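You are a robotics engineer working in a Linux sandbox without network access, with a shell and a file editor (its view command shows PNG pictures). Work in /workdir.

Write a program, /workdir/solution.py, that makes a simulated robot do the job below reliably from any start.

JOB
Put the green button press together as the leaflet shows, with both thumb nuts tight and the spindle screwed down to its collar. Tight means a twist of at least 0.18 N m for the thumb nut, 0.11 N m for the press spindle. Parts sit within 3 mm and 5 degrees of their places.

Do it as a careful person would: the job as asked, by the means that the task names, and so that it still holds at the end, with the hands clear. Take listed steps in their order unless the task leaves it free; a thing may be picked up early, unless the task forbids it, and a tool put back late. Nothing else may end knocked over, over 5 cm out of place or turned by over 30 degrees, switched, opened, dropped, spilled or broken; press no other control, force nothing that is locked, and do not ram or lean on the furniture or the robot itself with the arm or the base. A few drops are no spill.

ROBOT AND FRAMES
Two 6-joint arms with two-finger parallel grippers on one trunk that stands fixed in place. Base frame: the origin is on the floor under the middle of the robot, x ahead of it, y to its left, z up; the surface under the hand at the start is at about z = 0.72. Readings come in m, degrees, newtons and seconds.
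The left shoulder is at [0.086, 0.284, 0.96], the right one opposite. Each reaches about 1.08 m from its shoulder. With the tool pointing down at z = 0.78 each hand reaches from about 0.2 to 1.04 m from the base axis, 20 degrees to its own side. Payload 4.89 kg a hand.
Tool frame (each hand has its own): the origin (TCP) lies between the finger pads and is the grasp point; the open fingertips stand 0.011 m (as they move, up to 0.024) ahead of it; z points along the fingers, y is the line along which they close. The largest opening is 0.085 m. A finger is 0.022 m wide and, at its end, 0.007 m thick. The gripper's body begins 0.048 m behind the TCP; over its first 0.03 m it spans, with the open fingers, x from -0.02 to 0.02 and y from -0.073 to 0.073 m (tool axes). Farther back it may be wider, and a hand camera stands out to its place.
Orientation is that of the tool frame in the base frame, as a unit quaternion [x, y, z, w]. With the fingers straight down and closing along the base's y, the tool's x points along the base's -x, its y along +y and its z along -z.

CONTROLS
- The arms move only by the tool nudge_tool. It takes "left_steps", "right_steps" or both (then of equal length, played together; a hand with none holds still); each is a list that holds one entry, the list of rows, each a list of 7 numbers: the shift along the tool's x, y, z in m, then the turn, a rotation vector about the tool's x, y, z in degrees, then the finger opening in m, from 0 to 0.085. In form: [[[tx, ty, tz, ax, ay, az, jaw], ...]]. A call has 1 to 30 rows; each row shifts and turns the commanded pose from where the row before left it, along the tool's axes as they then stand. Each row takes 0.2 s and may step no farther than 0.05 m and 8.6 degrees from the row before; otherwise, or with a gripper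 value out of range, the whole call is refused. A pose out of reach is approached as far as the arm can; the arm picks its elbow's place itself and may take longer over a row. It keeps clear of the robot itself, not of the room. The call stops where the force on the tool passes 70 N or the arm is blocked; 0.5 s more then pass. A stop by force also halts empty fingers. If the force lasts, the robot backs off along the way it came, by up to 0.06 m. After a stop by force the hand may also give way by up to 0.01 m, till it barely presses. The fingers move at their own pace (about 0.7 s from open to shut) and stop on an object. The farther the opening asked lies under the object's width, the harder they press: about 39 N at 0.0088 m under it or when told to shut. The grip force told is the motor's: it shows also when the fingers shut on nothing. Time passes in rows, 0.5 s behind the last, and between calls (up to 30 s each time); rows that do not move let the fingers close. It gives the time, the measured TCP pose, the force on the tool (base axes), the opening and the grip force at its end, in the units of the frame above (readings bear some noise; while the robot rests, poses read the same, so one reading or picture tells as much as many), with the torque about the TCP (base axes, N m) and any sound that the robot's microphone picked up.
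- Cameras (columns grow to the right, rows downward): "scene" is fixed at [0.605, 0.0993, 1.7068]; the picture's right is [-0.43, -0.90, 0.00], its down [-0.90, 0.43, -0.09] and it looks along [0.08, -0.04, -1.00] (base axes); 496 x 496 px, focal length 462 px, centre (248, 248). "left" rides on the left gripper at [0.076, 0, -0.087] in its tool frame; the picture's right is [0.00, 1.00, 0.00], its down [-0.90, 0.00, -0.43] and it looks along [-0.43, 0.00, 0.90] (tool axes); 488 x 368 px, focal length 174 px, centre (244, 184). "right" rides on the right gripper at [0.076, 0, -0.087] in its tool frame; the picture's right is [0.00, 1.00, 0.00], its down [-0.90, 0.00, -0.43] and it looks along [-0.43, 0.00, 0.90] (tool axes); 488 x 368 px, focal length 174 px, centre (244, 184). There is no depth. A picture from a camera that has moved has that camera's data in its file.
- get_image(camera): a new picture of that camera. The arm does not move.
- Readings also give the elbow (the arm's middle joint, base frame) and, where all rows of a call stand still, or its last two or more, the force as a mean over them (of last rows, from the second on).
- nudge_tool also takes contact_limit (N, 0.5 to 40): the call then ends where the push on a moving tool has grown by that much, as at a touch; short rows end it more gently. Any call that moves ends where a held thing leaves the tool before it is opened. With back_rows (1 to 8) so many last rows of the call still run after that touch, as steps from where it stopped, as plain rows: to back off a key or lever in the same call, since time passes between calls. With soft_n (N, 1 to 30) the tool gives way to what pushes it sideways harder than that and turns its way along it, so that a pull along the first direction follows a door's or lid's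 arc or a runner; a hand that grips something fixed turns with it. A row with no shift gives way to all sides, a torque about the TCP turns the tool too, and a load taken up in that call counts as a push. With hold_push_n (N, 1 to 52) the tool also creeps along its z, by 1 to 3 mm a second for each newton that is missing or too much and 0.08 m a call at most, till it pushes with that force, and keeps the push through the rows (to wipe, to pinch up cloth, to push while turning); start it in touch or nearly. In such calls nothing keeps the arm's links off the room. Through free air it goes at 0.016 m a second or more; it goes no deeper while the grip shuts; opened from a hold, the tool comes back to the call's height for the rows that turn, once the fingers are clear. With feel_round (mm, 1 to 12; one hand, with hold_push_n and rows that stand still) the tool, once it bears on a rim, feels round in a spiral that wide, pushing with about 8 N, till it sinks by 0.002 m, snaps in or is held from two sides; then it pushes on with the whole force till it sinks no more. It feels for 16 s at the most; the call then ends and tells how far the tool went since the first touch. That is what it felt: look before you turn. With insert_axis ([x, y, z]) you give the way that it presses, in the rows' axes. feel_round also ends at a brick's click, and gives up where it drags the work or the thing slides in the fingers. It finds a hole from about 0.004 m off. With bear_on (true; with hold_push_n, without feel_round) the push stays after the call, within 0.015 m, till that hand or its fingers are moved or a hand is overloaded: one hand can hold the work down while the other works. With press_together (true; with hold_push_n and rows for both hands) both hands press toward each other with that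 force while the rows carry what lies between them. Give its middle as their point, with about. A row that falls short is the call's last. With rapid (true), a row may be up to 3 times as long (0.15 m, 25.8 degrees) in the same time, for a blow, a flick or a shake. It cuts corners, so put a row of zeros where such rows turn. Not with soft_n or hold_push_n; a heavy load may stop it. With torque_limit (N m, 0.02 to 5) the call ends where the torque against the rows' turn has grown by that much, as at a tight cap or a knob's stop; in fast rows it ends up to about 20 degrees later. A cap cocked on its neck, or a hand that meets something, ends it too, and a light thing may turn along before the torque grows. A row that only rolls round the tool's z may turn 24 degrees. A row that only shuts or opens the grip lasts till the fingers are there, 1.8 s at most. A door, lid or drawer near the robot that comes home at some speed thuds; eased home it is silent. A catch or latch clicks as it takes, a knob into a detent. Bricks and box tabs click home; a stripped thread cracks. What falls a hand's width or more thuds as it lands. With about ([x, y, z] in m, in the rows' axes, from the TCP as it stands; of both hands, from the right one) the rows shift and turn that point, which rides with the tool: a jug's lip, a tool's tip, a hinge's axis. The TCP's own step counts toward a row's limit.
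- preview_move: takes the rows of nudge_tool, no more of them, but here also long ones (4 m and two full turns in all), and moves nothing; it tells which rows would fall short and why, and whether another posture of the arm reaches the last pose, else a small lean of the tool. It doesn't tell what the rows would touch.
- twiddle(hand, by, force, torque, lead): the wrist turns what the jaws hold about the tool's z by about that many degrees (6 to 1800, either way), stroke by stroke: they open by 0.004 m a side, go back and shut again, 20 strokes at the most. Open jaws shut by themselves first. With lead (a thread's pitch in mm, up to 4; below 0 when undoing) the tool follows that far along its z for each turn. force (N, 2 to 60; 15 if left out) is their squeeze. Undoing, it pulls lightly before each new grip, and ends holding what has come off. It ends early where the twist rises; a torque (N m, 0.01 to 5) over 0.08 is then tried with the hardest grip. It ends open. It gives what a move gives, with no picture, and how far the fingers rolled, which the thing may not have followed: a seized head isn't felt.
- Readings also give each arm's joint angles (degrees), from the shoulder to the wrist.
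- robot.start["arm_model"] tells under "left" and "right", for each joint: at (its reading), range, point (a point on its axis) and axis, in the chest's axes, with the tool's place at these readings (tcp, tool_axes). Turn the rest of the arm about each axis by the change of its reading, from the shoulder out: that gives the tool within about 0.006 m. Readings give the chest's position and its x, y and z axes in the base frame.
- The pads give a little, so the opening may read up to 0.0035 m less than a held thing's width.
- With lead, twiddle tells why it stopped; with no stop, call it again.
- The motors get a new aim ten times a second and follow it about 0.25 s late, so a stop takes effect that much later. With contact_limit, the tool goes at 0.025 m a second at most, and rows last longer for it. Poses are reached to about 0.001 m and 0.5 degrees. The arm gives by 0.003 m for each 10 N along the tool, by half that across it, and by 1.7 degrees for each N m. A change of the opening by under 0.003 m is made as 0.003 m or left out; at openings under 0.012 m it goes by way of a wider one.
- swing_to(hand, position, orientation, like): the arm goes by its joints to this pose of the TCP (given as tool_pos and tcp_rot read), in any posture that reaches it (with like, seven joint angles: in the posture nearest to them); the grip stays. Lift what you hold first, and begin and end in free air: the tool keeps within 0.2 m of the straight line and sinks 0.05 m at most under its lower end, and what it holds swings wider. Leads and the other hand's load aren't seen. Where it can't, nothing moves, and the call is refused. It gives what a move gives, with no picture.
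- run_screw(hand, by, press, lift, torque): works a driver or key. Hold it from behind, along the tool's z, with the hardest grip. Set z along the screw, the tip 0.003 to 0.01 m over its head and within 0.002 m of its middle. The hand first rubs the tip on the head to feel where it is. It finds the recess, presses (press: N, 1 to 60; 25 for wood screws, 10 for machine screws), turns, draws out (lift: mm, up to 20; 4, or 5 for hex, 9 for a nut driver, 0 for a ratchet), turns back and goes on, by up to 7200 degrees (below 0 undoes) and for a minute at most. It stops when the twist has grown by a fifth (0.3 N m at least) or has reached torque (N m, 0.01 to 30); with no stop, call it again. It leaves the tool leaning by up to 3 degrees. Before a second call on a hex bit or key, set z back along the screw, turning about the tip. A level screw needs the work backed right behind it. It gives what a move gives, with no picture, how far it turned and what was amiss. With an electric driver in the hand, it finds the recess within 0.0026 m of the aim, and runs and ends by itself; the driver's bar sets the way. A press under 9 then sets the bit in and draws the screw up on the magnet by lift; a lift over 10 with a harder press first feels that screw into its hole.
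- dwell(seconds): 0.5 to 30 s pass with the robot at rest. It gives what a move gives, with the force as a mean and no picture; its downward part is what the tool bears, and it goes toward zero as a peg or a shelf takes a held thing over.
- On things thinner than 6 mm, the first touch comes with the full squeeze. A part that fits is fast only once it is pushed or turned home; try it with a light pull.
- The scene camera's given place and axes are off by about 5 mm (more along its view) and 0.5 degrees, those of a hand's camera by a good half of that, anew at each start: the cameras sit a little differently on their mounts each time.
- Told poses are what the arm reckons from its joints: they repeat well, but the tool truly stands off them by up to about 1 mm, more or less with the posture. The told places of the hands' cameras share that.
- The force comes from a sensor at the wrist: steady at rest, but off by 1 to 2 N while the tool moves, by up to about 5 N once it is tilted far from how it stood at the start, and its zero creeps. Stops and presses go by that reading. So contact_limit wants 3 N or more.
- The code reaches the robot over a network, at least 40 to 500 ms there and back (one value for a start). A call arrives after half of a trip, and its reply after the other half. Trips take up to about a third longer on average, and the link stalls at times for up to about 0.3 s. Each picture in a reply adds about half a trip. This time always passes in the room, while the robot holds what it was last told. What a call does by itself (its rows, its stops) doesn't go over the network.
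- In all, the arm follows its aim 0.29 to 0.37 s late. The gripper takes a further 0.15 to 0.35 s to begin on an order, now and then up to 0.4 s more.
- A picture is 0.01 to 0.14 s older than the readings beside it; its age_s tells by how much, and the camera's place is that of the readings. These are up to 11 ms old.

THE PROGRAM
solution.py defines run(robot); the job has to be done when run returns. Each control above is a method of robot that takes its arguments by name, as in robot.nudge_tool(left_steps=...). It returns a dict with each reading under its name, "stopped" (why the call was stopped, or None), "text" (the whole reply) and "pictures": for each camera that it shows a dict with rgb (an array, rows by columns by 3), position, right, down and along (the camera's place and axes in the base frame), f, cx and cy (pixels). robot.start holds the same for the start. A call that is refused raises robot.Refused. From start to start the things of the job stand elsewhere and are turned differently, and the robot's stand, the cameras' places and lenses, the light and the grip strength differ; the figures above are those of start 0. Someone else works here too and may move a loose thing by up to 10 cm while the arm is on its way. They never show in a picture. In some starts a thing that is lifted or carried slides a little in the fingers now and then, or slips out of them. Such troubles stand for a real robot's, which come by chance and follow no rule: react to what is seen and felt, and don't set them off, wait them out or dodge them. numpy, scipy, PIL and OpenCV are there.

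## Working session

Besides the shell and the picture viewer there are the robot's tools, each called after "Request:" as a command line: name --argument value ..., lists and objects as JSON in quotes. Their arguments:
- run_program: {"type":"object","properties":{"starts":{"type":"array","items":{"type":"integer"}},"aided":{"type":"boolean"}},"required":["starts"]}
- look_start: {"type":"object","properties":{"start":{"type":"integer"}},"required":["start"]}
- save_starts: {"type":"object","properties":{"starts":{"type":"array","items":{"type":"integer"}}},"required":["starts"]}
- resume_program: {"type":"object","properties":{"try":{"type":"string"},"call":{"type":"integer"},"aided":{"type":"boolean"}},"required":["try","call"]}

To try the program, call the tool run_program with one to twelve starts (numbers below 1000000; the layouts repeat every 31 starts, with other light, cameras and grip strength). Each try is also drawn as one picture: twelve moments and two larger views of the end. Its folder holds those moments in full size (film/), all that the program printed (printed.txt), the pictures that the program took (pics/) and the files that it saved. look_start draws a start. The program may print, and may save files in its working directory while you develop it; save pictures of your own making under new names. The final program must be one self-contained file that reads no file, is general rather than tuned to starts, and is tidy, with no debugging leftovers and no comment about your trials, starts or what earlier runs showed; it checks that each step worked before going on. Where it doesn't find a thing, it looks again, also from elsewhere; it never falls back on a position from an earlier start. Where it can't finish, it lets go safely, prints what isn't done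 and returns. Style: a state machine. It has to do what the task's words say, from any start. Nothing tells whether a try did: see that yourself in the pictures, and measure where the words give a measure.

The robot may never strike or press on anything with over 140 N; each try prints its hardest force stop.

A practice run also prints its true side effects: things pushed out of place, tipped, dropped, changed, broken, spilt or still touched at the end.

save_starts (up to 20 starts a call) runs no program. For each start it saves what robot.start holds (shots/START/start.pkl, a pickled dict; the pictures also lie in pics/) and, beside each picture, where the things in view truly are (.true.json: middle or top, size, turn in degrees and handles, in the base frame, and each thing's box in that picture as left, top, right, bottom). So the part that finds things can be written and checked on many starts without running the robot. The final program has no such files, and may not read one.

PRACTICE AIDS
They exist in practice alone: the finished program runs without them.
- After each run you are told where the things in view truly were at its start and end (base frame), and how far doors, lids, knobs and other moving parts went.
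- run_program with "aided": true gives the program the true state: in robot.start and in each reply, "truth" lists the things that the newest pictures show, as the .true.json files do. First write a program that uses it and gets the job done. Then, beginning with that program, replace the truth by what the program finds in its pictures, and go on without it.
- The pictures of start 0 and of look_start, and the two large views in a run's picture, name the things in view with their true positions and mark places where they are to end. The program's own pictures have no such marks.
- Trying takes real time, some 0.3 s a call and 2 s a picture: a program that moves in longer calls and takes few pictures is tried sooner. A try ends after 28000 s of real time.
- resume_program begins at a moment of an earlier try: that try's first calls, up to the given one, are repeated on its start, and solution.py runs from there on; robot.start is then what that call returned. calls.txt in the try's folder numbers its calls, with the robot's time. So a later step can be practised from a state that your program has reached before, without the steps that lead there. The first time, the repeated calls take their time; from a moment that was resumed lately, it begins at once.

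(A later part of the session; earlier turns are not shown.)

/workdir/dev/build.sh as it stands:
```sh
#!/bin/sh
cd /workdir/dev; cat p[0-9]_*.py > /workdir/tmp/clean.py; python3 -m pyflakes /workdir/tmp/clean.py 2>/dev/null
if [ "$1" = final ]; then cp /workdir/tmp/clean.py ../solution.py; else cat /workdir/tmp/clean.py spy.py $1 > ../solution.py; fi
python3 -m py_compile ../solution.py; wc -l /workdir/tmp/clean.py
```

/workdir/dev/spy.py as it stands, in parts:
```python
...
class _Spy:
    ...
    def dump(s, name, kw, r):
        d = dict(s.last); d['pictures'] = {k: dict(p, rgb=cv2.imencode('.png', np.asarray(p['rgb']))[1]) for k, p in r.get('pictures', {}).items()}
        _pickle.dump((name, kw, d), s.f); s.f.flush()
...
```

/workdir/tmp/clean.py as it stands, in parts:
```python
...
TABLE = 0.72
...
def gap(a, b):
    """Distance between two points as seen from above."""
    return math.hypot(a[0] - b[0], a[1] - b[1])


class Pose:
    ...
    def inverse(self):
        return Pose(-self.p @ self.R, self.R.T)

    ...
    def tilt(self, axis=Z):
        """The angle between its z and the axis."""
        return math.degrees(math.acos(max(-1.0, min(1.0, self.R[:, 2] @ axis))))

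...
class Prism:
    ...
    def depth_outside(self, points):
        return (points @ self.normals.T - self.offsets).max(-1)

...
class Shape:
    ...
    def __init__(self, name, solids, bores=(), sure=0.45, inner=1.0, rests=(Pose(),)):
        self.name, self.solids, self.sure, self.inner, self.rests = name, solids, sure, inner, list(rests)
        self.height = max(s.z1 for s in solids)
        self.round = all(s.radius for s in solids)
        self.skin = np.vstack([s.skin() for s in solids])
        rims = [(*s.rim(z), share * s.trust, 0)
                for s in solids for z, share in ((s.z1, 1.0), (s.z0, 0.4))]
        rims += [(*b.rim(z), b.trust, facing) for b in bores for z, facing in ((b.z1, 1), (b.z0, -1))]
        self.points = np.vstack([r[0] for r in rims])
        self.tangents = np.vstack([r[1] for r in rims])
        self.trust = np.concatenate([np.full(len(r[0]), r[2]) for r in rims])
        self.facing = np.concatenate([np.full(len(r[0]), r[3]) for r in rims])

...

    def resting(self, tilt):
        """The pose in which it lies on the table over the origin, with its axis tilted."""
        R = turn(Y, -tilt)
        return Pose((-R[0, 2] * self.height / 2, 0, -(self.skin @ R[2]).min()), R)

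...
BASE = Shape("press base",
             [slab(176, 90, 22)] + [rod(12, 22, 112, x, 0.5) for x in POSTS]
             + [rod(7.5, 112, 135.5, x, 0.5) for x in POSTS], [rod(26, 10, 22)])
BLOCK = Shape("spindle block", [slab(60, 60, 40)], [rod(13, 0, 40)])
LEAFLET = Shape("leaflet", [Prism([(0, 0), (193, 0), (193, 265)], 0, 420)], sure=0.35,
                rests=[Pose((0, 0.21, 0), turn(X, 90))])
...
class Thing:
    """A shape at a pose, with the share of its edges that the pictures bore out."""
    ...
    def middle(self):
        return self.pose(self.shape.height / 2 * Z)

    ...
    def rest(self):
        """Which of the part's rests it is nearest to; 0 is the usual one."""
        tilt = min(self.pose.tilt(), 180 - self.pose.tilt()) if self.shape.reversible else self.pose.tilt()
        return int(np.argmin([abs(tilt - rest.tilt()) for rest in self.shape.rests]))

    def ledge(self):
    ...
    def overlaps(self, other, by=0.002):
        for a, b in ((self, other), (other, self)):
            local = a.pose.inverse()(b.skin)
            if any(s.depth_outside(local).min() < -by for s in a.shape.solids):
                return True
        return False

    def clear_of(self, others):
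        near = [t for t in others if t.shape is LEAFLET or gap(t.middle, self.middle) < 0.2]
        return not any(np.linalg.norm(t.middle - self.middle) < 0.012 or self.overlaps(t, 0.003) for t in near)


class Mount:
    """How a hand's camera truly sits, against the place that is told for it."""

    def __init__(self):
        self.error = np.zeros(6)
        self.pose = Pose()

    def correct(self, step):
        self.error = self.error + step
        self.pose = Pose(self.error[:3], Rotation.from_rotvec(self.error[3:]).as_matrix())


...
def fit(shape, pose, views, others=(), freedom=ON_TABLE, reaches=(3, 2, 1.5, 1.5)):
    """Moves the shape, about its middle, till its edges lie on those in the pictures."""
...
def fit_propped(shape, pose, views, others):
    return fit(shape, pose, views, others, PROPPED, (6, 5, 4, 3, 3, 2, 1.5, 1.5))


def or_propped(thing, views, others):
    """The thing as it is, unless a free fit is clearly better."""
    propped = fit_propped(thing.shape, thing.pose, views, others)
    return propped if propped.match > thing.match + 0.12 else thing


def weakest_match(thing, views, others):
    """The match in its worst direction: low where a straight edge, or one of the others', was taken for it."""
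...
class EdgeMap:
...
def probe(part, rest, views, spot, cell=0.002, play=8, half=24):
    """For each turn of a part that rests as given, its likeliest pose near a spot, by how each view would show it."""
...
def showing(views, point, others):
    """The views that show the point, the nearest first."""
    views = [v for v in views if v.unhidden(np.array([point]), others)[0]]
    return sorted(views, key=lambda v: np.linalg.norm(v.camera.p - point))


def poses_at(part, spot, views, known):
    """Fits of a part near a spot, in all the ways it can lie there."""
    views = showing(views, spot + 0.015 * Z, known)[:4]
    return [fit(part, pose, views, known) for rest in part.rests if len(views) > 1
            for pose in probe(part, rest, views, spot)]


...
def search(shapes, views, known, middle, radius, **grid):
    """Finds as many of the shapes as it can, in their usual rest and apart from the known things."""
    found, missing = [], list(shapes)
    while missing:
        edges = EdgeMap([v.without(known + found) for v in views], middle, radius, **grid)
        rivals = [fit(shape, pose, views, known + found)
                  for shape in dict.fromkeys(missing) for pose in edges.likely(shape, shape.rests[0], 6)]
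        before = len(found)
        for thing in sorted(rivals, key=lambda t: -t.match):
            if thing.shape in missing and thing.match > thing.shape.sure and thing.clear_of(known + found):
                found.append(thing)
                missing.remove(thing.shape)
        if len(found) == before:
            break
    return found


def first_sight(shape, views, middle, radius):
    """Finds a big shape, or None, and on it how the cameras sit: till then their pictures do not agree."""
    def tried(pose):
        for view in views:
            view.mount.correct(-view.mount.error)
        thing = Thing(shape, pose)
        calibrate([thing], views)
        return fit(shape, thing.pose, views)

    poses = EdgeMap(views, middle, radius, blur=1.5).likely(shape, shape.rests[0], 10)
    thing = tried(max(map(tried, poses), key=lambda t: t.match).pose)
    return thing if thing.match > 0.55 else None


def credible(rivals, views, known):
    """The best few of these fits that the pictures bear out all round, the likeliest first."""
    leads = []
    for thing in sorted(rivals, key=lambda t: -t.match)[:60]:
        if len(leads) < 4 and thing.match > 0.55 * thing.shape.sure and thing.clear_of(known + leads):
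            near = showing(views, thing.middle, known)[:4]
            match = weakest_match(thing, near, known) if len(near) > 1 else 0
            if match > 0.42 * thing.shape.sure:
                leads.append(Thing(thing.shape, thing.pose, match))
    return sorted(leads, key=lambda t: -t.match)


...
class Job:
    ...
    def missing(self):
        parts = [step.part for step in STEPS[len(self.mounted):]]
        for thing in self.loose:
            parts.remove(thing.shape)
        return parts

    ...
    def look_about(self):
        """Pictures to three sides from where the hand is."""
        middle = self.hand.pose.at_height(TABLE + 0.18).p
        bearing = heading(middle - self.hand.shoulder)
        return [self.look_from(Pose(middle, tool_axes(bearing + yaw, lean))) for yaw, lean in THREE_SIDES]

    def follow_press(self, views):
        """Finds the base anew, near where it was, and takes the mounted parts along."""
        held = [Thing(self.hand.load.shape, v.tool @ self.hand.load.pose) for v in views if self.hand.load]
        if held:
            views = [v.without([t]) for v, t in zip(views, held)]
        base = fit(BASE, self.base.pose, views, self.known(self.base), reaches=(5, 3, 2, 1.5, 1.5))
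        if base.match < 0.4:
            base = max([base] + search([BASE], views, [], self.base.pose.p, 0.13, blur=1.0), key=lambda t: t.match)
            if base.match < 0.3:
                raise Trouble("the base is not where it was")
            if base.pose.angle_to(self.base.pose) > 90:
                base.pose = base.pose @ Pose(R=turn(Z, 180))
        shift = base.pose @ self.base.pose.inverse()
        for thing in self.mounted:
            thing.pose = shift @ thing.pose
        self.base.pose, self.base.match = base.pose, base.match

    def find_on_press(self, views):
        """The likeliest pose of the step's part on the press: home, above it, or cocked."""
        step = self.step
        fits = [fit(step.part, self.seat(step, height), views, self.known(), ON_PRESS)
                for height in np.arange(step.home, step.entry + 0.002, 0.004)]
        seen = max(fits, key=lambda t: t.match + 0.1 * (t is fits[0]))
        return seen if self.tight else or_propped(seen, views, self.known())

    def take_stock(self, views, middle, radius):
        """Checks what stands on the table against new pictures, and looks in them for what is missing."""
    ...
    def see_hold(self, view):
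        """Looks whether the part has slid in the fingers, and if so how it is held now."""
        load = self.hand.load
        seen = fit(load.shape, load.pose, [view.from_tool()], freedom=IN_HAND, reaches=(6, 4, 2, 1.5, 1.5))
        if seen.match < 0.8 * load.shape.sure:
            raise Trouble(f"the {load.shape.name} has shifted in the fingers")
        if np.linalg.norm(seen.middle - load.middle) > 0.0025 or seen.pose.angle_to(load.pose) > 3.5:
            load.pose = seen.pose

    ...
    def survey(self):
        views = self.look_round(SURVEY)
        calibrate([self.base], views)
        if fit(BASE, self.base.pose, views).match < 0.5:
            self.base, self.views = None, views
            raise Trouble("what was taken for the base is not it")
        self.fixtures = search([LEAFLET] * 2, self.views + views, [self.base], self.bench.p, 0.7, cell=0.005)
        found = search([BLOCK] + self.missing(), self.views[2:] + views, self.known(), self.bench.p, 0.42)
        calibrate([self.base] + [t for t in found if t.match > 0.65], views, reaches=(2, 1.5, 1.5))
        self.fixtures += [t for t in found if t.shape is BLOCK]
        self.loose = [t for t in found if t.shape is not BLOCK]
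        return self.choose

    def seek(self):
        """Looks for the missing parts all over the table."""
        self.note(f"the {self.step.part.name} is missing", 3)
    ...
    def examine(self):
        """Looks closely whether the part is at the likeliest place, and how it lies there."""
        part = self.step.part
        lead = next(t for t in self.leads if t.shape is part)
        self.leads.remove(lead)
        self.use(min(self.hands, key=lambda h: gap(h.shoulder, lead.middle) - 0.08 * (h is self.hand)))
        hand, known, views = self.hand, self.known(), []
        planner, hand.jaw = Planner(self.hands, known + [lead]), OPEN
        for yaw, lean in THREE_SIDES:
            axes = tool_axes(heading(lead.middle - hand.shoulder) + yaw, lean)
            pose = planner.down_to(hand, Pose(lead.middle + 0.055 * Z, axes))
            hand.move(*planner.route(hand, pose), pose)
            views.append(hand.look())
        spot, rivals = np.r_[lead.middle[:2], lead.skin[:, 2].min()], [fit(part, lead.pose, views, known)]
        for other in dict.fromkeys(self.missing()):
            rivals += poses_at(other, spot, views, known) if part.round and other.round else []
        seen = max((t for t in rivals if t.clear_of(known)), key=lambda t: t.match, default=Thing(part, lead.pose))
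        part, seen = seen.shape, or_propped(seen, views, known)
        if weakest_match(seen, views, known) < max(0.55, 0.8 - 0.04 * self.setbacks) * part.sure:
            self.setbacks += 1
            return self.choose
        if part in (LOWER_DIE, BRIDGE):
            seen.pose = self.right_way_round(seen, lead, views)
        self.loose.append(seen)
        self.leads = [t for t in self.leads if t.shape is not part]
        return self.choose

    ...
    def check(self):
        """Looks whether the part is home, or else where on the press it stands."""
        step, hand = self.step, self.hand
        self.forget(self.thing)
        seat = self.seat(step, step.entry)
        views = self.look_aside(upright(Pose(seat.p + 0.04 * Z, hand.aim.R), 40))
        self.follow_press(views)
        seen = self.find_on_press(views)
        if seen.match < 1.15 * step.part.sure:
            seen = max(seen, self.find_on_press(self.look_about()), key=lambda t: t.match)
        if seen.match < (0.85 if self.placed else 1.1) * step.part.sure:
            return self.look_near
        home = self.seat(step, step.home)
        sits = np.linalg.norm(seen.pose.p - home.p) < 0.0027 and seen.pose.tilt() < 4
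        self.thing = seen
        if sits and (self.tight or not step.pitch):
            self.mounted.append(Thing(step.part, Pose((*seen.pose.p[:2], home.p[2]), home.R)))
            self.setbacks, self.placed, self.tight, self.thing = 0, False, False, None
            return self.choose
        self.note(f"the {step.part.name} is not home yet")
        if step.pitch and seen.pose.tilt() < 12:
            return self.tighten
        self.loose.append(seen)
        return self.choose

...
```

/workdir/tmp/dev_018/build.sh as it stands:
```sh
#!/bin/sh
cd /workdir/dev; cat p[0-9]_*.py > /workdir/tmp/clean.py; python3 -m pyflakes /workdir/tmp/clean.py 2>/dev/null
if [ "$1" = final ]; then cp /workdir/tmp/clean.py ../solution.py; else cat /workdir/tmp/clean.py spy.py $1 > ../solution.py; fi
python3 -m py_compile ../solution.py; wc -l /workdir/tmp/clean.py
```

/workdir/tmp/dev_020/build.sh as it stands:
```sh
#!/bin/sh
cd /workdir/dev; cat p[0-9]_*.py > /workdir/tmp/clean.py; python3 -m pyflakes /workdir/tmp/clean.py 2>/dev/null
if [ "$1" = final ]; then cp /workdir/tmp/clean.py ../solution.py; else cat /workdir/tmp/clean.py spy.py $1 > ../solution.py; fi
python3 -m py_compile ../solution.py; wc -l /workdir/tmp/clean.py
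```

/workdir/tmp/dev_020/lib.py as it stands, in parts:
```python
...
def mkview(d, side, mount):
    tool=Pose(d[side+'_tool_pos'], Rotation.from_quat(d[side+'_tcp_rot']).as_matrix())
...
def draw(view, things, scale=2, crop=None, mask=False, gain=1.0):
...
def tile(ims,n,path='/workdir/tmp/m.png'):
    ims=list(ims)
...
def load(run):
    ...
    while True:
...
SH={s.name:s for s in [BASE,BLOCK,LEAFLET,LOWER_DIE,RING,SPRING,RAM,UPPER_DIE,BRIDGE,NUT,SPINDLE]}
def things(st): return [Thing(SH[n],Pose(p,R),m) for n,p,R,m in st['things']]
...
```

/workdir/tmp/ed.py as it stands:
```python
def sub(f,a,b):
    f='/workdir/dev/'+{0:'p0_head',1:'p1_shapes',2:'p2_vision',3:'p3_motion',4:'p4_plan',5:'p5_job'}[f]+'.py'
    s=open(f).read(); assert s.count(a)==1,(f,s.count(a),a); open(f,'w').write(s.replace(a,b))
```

```bash
cd /workdir && cp -r dev tmp/dev_025 && cat > tmp/e.py <<'EOF'
exec(open('/workdir/tmp/ed.py').read())
sub(1,'''        self.name, self.solids, self.sure, self.inner, self.rests = name, solids, sure, inner, list(rests)
''','''        self.name, self.solids, self.bores = name, solids, bores
        self.sure, self.inner, self.rests = sure, inner, list(rests)
''')
sub(1,'''    def resting(self, tilt):''','''    def contains(self, points, deep):
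        """Which of the points lie that deep in its material."""
        inside = np.any([s.depth_outside(points) < -deep for s in self.solids], axis=0)
        return inside & ~np.any([b.depth_outside(points) < deep for b in self.bores], axis=0)

    def resting(self, tilt):''')
sub(2,'''        for a, b in ((self, other), (other, self)):
            local = a.pose.inverse()(b.skin)
            if any(s.depth_outside(local).min() < -by for s in a.shape.solids):
                return True
        return False
''','''        for a, b in ((self, other), (other, self)):
            skin = b.pose(b.shape.skin[b.shape.contains(b.shape.skin, -1e-4)])
            if a.shape.contains(a.pose.inverse()(skin), by).any():
                return True
        return False
''')
sub(2,'''def or_propped(thing, views, others):
    """The thing as it is, unless a free fit is clearly better."""
    propped = fit_propped(thing.shape, thing.pose, views, others)
    return propped if propped.match > thing.match + 0.12 else thing
''','''def or_propped(thing, views, others, rivals=()):
    """The thing as it is, unless a free fit of it or a rival is clearly better and runs into nothing."""
    fits = [fit_propped(t.shape, t.pose, views, others) for t in [thing, *rivals]]
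    fits = [t for t in fits if t.match > thing.match + 0.12 and t.skin[:, 2].min() > TABLE - 0.003]
    return best_of([thing] + [t for t in fits if not any(t.overlaps(other, 0.003) for other in others)])
''')
sub(2,'''class Mount:''','''def ranked(things):
    return sorted(things, key=lambda t: -t.match)


def best_of(things):
    return ranked(things)[0]


class Mount:''')
sub(2,'''def poses_at(part, spot, views, known):
    """Fits of a part near a spot, in all the ways it can lie there."""
    views = showing(views, spot + 0.015 * Z, known)[:4]
    return [fit(part, pose, views, known) for rest in part.rests if len(views) > 1
            for pose in probe(part, rest, views, spot)]
''','''def poses_at(part, spot, views, known, rests=None):
    """Fits of a part near a spot, in all the ways it can lie there."""
    views = showing(views, spot + 0.015 * Z, known)[:4]
    return [fit(part, pose, views, known) for rest in rests or part.rests if len(views) > 1
            for pose in probe(part, rest, views, spot)]


def identify(lead, parts, views, known):
    """Which of the parts lies at the lead, and how: at rest, or else at any slant."""
    part, spot = lead.shape, np.r_[lead.middle[:2], lead.skin[:, 2].min()]
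    rivals, slanted = [fit(part, lead.pose, views, known)], []
    if part.round:
        rivals += [t for other in parts if other.round for t in poses_at(other, spot, views, known)]
        slanted = poses_at(part, spot, views, known, [part.resting(tilt) for tilt in (30, 60, 90, 120, 150)])
    seen = best_of([Thing(part, lead.pose)] + [t for t in rivals if t.clear_of(known)])
    return or_propped(seen, views, known, ranked(slanted)[:12])
''')
sub(5,'''        spot, rivals = np.r_[lead.middle[:2], lead.skin[:, 2].min()], [fit(part, lead.pose, views, known)]
        for other in dict.fromkeys(self.missing()):
            rivals += poses_at(other, spot, views, known) if part.round and other.round else []
        seen = max((t for t in rivals if t.clear_of(known)), key=lambda t: t.match, default=Thing(part, lead.pose))
        part, seen = seen.shape, or_propped(seen, views, known)
''','''        seen = identify(lead, dict.fromkeys(self.missing()), views, known)
        part = seen.shape
''')
sub(2,"for thing in sorted(rivals, key=lambda t: -t.match):","for thing in ranked(rivals):")
sub(2,"tried(max(map(tried, poses), key=lambda t: t.match).pose)","tried(best_of(map(tried, poses)).pose)")
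sub(2,"for thing in sorted(rivals, key=lambda t: -t.match)[:60]:","for thing in ranked(rivals)[:60]:")
sub(2,"    return sorted(leads, key=lambda t: -t.match)","    return ranked(leads)")
sub(5,"base = max([base] + search([BASE], views, [], self.base.pose.p, 0.13, blur=1.0), key=lambda t: t.match)","base = best_of([base] + search([BASE], views, [], self.base.pose.p, 0.13, blur=1.0))")
sub(5,"seen = max(seen, self.find_on_press(self.look_about()), key=lambda t: t.match)","seen = best_of([seen, self.find_on_press(self.look_about())])")
EOF
python3 tmp/e.py && cat > tmp/x2.py <<'EOF'
exec(open('/workdir/dev/lib.py').read())
E=pickle.load(open('/workdir/tmp/exam.pkl','rb'))
def setup(e):
    st=e['st']; ms=[Mount(),Mount()]
    for m,x in zip(ms,st['mounts']): m.correct(x)
    views=[mkview(d,side,ms[side=='right']) for side,d in e['pics']]
    part=SH[e['part']]
    known=[t for t in things(st) if not(t.shape is part and gap(t.middle,e['mid'])<0.02)]
    z=TABLE if e['mid'][2]<0.7495 else None
    if z is None:
        under=[t for t in known if not t.shape.round and t.shape is not LEAFLET and gap(t.middle,e['mid'])<0.1 and t.pose(t.shape.solids[0].z1*Z)[2]<e['mid'][2]]
        z=max([t.pose(t.shape.solids[0].z1*Z)[2] for t in under],default=TABLE)
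    lead=Thing(part,Pose((*e['mid'][:2],z))@part.rests[0])
    return part,lead,views,known
if __name__=='__main__':
  res=[]
  for i,e in enumerate(E):
    if i%2!=int(sys.argv[1]) or len(e['pics'])<3: continue
    part,lead,views,known=setup(e)
    if not part.round: continue
    t0=time.time()
    spot=np.r_[lead.middle[:2],lead.skin[:,2].min()]
    flat=best_of([Thing(part,lead.pose)]+[t for t in poses_at(part,spot,views,known) if t.clear_of(known)])
    old=or_propped(flat,views,known)
    new=identify(lead,[part],views,known)
    res.append((i,[(t.pose.p,t.pose.R,t.match,weakest_match(t,views,known)) for t in (flat,old,new)],time.time()-t0))
  pickle.dump(res,open(f'/workdir/tmp/x2_{sys.argv[1]}.pkl','wb'))
EOF
export OMP_NUM_THREADS=1; (python3 tmp/x2.py 0 & python3 tmp/x2.py 1; wait) 2>&1 | tail; cat > tmp/x3.py <<'EOF'
__name__='x'; exec(open('/workdir/tmp/x2.py').read())
res=sorted(sum([pickle.load(open(f'/workdir/tmp/x2_{k}.pkl','rb')) for k in (0,1)],[]),key=lambda r:r[0])
print(len(res),np.mean([r[2] for r in res]))
ims=[]
for i,(f,o,n),_ in res:
    e=E[i]
    if abs(n[2]-o[2])>0.02:
        part,lead,views,known=setup(e); T=[Thing(part,Pose(x[0],x[1])) for x in (o,n)]
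        print(i,e['run'],e['n'],e['part'],e['next'],f'flat {f[2]:.2f} old {o[2]:.2f}/{o[3]:.2f} t{T[0].pose.tilt():.0f} new {n[2]:.2f}/{n[3]:.2f} t{T[1].pose.tilt():.0f} z{T[1].middle[2]*1000:.0f} low {T[1].skin[:,2].min()*1000:.0f}', 'ACC' if n[3]>.8*part.sure else '')
        if n[3]>.55*part.sure:
          for v in views[:3]:
            im=draw(v,[T[1]],2,(T[1].middle,75)); cv2.putText(im,str(i),(2,14),0,0.5,(0,0,255),1); ims.append(im)
tile(ims,9)
EOF
python3 tmp/x3.py
```

```text
Still running in the background as job /tmp/bash_jobs.1000/adc2163751d5 (pid 9359).
```

```bash
cat /tmp/bash_jobs.1000/adc2163751d5/stdout /tmp/bash_jobs.1000/adc2163751d5/stderr
```

```text
357 6.265865351305623
63 020_start29 42 lower die seek flat 0.16 old 0.16/0.01 t90 new 0.29/0.01 t94 z757 low 740 
68 020_start29 151 lower die examine flat 0.14 old 0.14/0.00 t90 new 0.28/0.00 t94 z768 low 750 
107 021_start133 303 upper die examine flat 0.18 old 0.18/0.08 t76 new 0.31/0.21 t95 z754 low 738 
239 022_start163 38 lower die examine flat 0.28 old 0.28/0.26 t180 new 0.42/0.41 t142 z740 low 719 ACC
242 022_start163 96 lower die approach flat 0.31 old 0.31/0.29 t180 new 0.53/0.50 t149 z742 low 721 ACC
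299 023_start240 424 press spindle approach flat 0.40 old 0.40/0.38 t72 new 0.42/0.40 t72 z736 low 720 ACC
300 023_start240 444 press spindle approach flat 0.44 old 0.44/0.41 t72 new 0.46/0.42 t72 z736 low 720 ACC
331 024_start225 137 lower die seek flat 0.31 old 0.31/0.22 t180 new 0.43/0.17 t161 z762 low 743 
349 025_start231 58 lower die seek flat 0.20 old 0.20/0.18 t0 new 0.36/0.30 t116 z738 low 720 ACC
350 025_start231 127 lower die seek flat 0.22 old 0.22/0.18 t90 new 0.39/0.38 t66 z739 low 721 ACC
351 025_start231 208 lower die seek flat 0.23 old 0.23/0.21 t0 new 0.38/0.36 t115 z739 low 721 ACC
355 025_start241 51 lower die seek flat 0.22 old 0.22/0.19 t90 new 0.46/0.37 t55 z756 low 737 ACC
360 025_start241 175 lower die examine flat 0.18 old 0.18/0.14 t90 new 0.48/0.38 t55 z756 low 737 ACC
```

View /workdir/tmp/m.png

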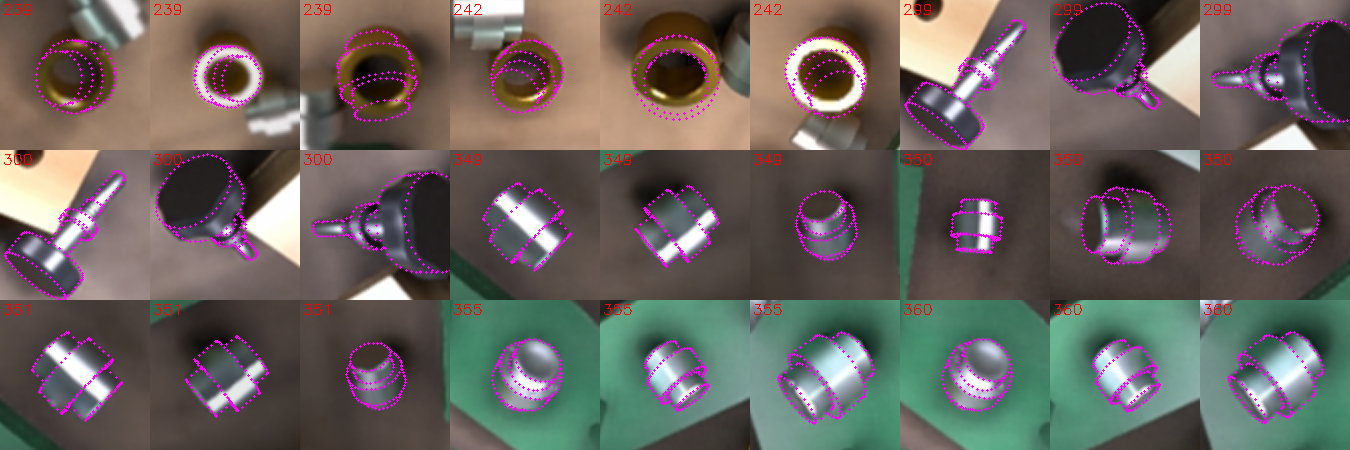

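```bash
cd /workdir && grep -h "fit\[see_hold\]" runs/02[3-5]*/log.txt | python3 -c "
import sys,re,collections,numpy as np
D=collections.defaultdict(list)
for l in sys.stdin:
    m=re.search(r'\] (.*?) m([\d.]+) at.*d\((.*?)\) r\((.*?)\)',l); D[m[1]].append((float(m[2]),np.linalg.norm(np.array(m[3].split(),float)),np.linalg.norm(np.array(m[4].split(),float))))
for k,v in D.items():
    v=np.array(v); print(k,len(v),'match',np.sort(v[:,0])[:5],np.median(v[:,0]),'d',np.sort(v[:,1])[-4:].round(1),'r',np.sort(v[:,2])[-4:].round(1))
"; grep -h "search 11" runs/02[3-5]*/log.txt | python3 -c "
import sys,re,collections,numpy as np
D=collections.defaultdict(list); n=0
for l in sys.stdin:
    n+=1
    for k,m in re.findall(r'([a-z][a-z ]*):([\d.]+)',l): D[k.strip()].append(float(m))
print(n)
for k,v in D.items(): print(k,len(v),np.sort(v)[:5],np.median(v))
"; grep -h "Setback" runs/02[3-5]*/printed.txt | sed 's/lower die\|upper die\|die ring\|die spring\|ram plate\|press bridge\|thumb nut\|press spindle/X/' | sort | uniq -c | sort -rn
```

```text
lower die 34 match [0.51 0.53 0.53 0.53 0.54] 0.6 d [1.3 2.3 2.3 2.4] r [2.5 3.  8.1 8.8]
die ring 34 match [0.33 0.49 0.49 0.5  0.52] 0.61 d [1.1 1.2 1.3 2.7] r [1.6 2.2 2.3 3.2]
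die spring 66 match [0.53 0.56 0.57 0.6  0.65] 0.725 d [1.1 1.2 1.2 1.6] r [1.1 1.1 1.2 1.3]
ram plate 33 match [0.44 0.53 0.56 0.61 0.62] 0.7 d [1.9 2.5 3.6 5.5] r [0.9 1.1 2.6 2.8]
upper die 33 match [0.41 0.42 0.44 0.49 0.53] 0.63 d [1.4 1.5 1.6 1.8] r [1.8 1.9 2.  2.1]
press bridge 34 match [0.56 0.58 0.62 0.62 0.62] 0.7 d [1.2 2.  2.7 3. ] r [0.6 0.8 0.8 1.3]
thumb nut 66 match [0.54 0.55 0.57 0.61 0.67] 0.77 d [1.  1.1 1.4 2.4] r [1.7 1.7 1.8 2. ]
press spindle 33 match [0.23 0.28 0.29 0.35 0.36] 0.48 d [2.9 3.  3.5 3.6] r [1.3 2.1 2.1 2.4]
35
spindle block 35 [0.65 0.69 0.73 0.76 0.78] 0.81
ram plate 35 [0.67 0.71 0.72 0.73 0.74] 0.8
press bridge 35 [0.68 0.7  0.7  0.72 0.72] 0.79
die ring 35 [0.57 0.6  0.62 0.63 0.64] 0.76
thumb nut 70 [0.59 0.62 0.64 0.65 0.66] 0.76
die spring 70 [0.46 0.52 0.6  0.61 0.63] 0.72
upper die 35 [0.53 0.61 0.65 0.66 0.67] 0.75
lower die 33 [0.39 0.4  0.43 0.46 0.47] 0.54
press spindle 34 [0.31 0.32 0.32 0.33 0.38] 0.47
     30 Setback: the X slipped out of the fingers.
     17 Setback: the X is missing.
      8 Setback: something is in the way of the X.
      7 Setback: the jaws missed the X.
      6 Setback: the X is not where it was.
      4 Setback: no hand can take the X where it lies.
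      3 Setback: the X is not home yet.
      2 Setback: the right arm was stopped: the arm fell short.
      2 Setback: the X has shifted in the fingers.
      1 Setback: the base is not where it was.
      1 Setback: the X does not go in.
```

```bash
cd /workdir && cat > tmp/e.py <<'EOF'
exec(open('/workdir/tmp/ed.py').read())
sub(5,"if seen.match < 0.8 * load.shape.sure:","if seen.match < 0.6 * load.shape.sure:")
sub(5,'''        self.loose = [t for t in found if t.shape is not BLOCK]
        return self.choose
''','''        self.loose = [t for t in found if t.shape is not BLOCK]
        if self.missing():
            self.take_stock(views, self.bench.p, 0.42)
        return self.choose
''')
sub(2,'''        """Which of the part's rests it is nearest to; 0 is the usual one."""
        tilt = min(self.pose.tilt(), 180 - self.pose.tilt()) if self.shape.reversible else self.pose.tilt()
        return int(np.argmin([abs(tilt - rest.tilt()) for rest in self.shape.rests]))
''','''        """Which of the part's rests it is nearest to; 0, the usual one, only if it is close to that."""
        tilt = min(self.pose.tilt(), 180 - self.pose.tilt()) if self.shape.reversible else self.pose.tilt()
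        misses = [abs(tilt - rest.tilt()) for rest in self.shape.rests]
        return int(np.argmin([3 * misses[0], *misses[1:]]))
''')
EOF
python3 tmp/e.py; cat dev/e10.py; grep -h -B0 -A0 "^== \|heard: thud\|left the tool" runs/02[3-5]*/log.txt | grep -B1 "left the tool" | grep "^==" | awk '{print $2}' | sort | uniq -c
```

```text
# injected drops: at a chosen moment of carrying, the jaws open by themselves
_carry, _grasp = Job.carry, Job.grasp
def _drop(self, why):
    hand = self.hand; part = hand.load.shape
    _say('** injected drop', part.name, why)
    hand.load = None; hand.jaw = min(OPEN, hand.span + 0.02); hand.play([hand.aim] * 4)
    raise Trouble(f'the {part.name} slipped out of the fingers')
def carry(self):
    if not hasattr(self, 'rng'):
        self.rng = np.random.default_rng(int(abs(self.base.pose.p[0]) * 1e7) % 100000)
        self.todo = set(self.rng.choice([0, 0, 0, 1, 1, 2, 3, 4, 5, 5, 7, 8, 9], 4).tolist())
    k = len(self.mounted)
    if k in self.todo:
        self.todo.remove(k); hand, put = self.hand, self.plan.put
        way = self.planner().route(hand, upright(put.tool, 40))
        hand.move(*way[:1 + int(self.rng.uniform(0, 0.75) * len(way))])
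        _drop(self, 'in carry')
    return _carry(self)
Job.carry = carry
     13 carry
      1 recover
      1 set_down
```

```bash
cd /workdir && cat > tmp/s2.py <<'EOF'
import glob,re,numpy as np,collections
rows=[]
for f in sorted(glob.glob('/workdir/runs/0[12][0-9]_*/log.txt')):
    st=None; base=None; k=0
    for l in open(f):
        if l.startswith('== '): st=l.split()[1]; step=l.split()[5]; k=0
        m=re.search(r'press base m[\d.]+ at\((.*?)\)',l)
        if m and 'follow' in l or m and 'survey' in l: base=np.array(m[1].split(),float)
        if l.startswith('    ') : k+=1
        if 'left the tool' in l:
            p=np.array(re.search(r' p\((.*?)\)',l)[1].split(),float); row=re.search(r'row (\d+)',l); n=l.split()[3]
            rows.append((f.split('/')[3],st,k,step,row and row[1],n,None if base is None else round(np.hypot(*(p-base)[:2])),round(p[2])))
print(len(rows),collections.Counter((r[1],r[2]) for r in rows))
for r in rows:
    if r[1]!='grasp': print(*r)
EOF
python3 tmp/s2.py
```

```text
78 Counter({('grasp', 4): 29, ('carry', 1): 21, ('grasp', 5): 20, ('set_down', 1): 4, ('recover', 1): 2, ('insert', 2): 1, ('carry', 2): 1})
018_start10 insert 2 0 5 5 9 792
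018_start10 carry 1 4 6 14 149 903
018_start19 carry 1 2 7 11 39 935
018_start20 carry 1 0 6 20 100 914
020_start23 carry 1 0 8 10 80 912
020_start30 carry 1 6 9 22 129 903
020_start4 carry 1 8 5 12 156 912
021_start146 carry 1 3 9 10 120 936
021_start148 set_down 1 0 11 30 246 911
022_start155 set_down 1 8 15 30 187 920
022_start165 set_down 1 5 6 30 202 910
022_start165 carry 1 5 5 12 242 922
022_start170 recover 1 7 3 4 60 949
023_start226 carry 1 1 7 10 78 903
023_start236 carry 1 2 6 11 39 936
023_start245 carry 1 3 7 12 102 936
023_start245 carry 1 5 7 9 79 924
024_start217 carry 1 3 4 10 231 936
024_start217 carry 1 7 6 9 177 906
024_start221 carry 1 8 5 12 205 910
024_start221 set_down 1 8 30 30 202 867
024_start224 carry 1 7 5 12 86 903
024_start225 carry 1 3 6 14 171 935
024_start225 carry 1 5 7 10 50 920
024_start225 recover 1 7 3 4 60 946
024_start240 carry 1 7 6 9 28 905
024_start240 carry 1 9 5 21 179 926
025_start241 carry 2 0 5 5 10 912
025_start276 carry 1 8 6 14 144 914
```

```bash
cd /workdir && sed -i 's/self.rng.uniform(0, 0.75)/self.rng.uniform(0.1, 0.97)/; s/\[0, 0, 0, 1, 1, 2, 3, 4, 5, 5, 7, 8, 9\]/[0, 0, 0, 1, 1, 2, 3, 4, 5, 5, 6, 7, 8, 9]/' dev/e10.py && dev/build.sh e10.py
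```

```text
1572 /workdir/tmp/clean.py
```

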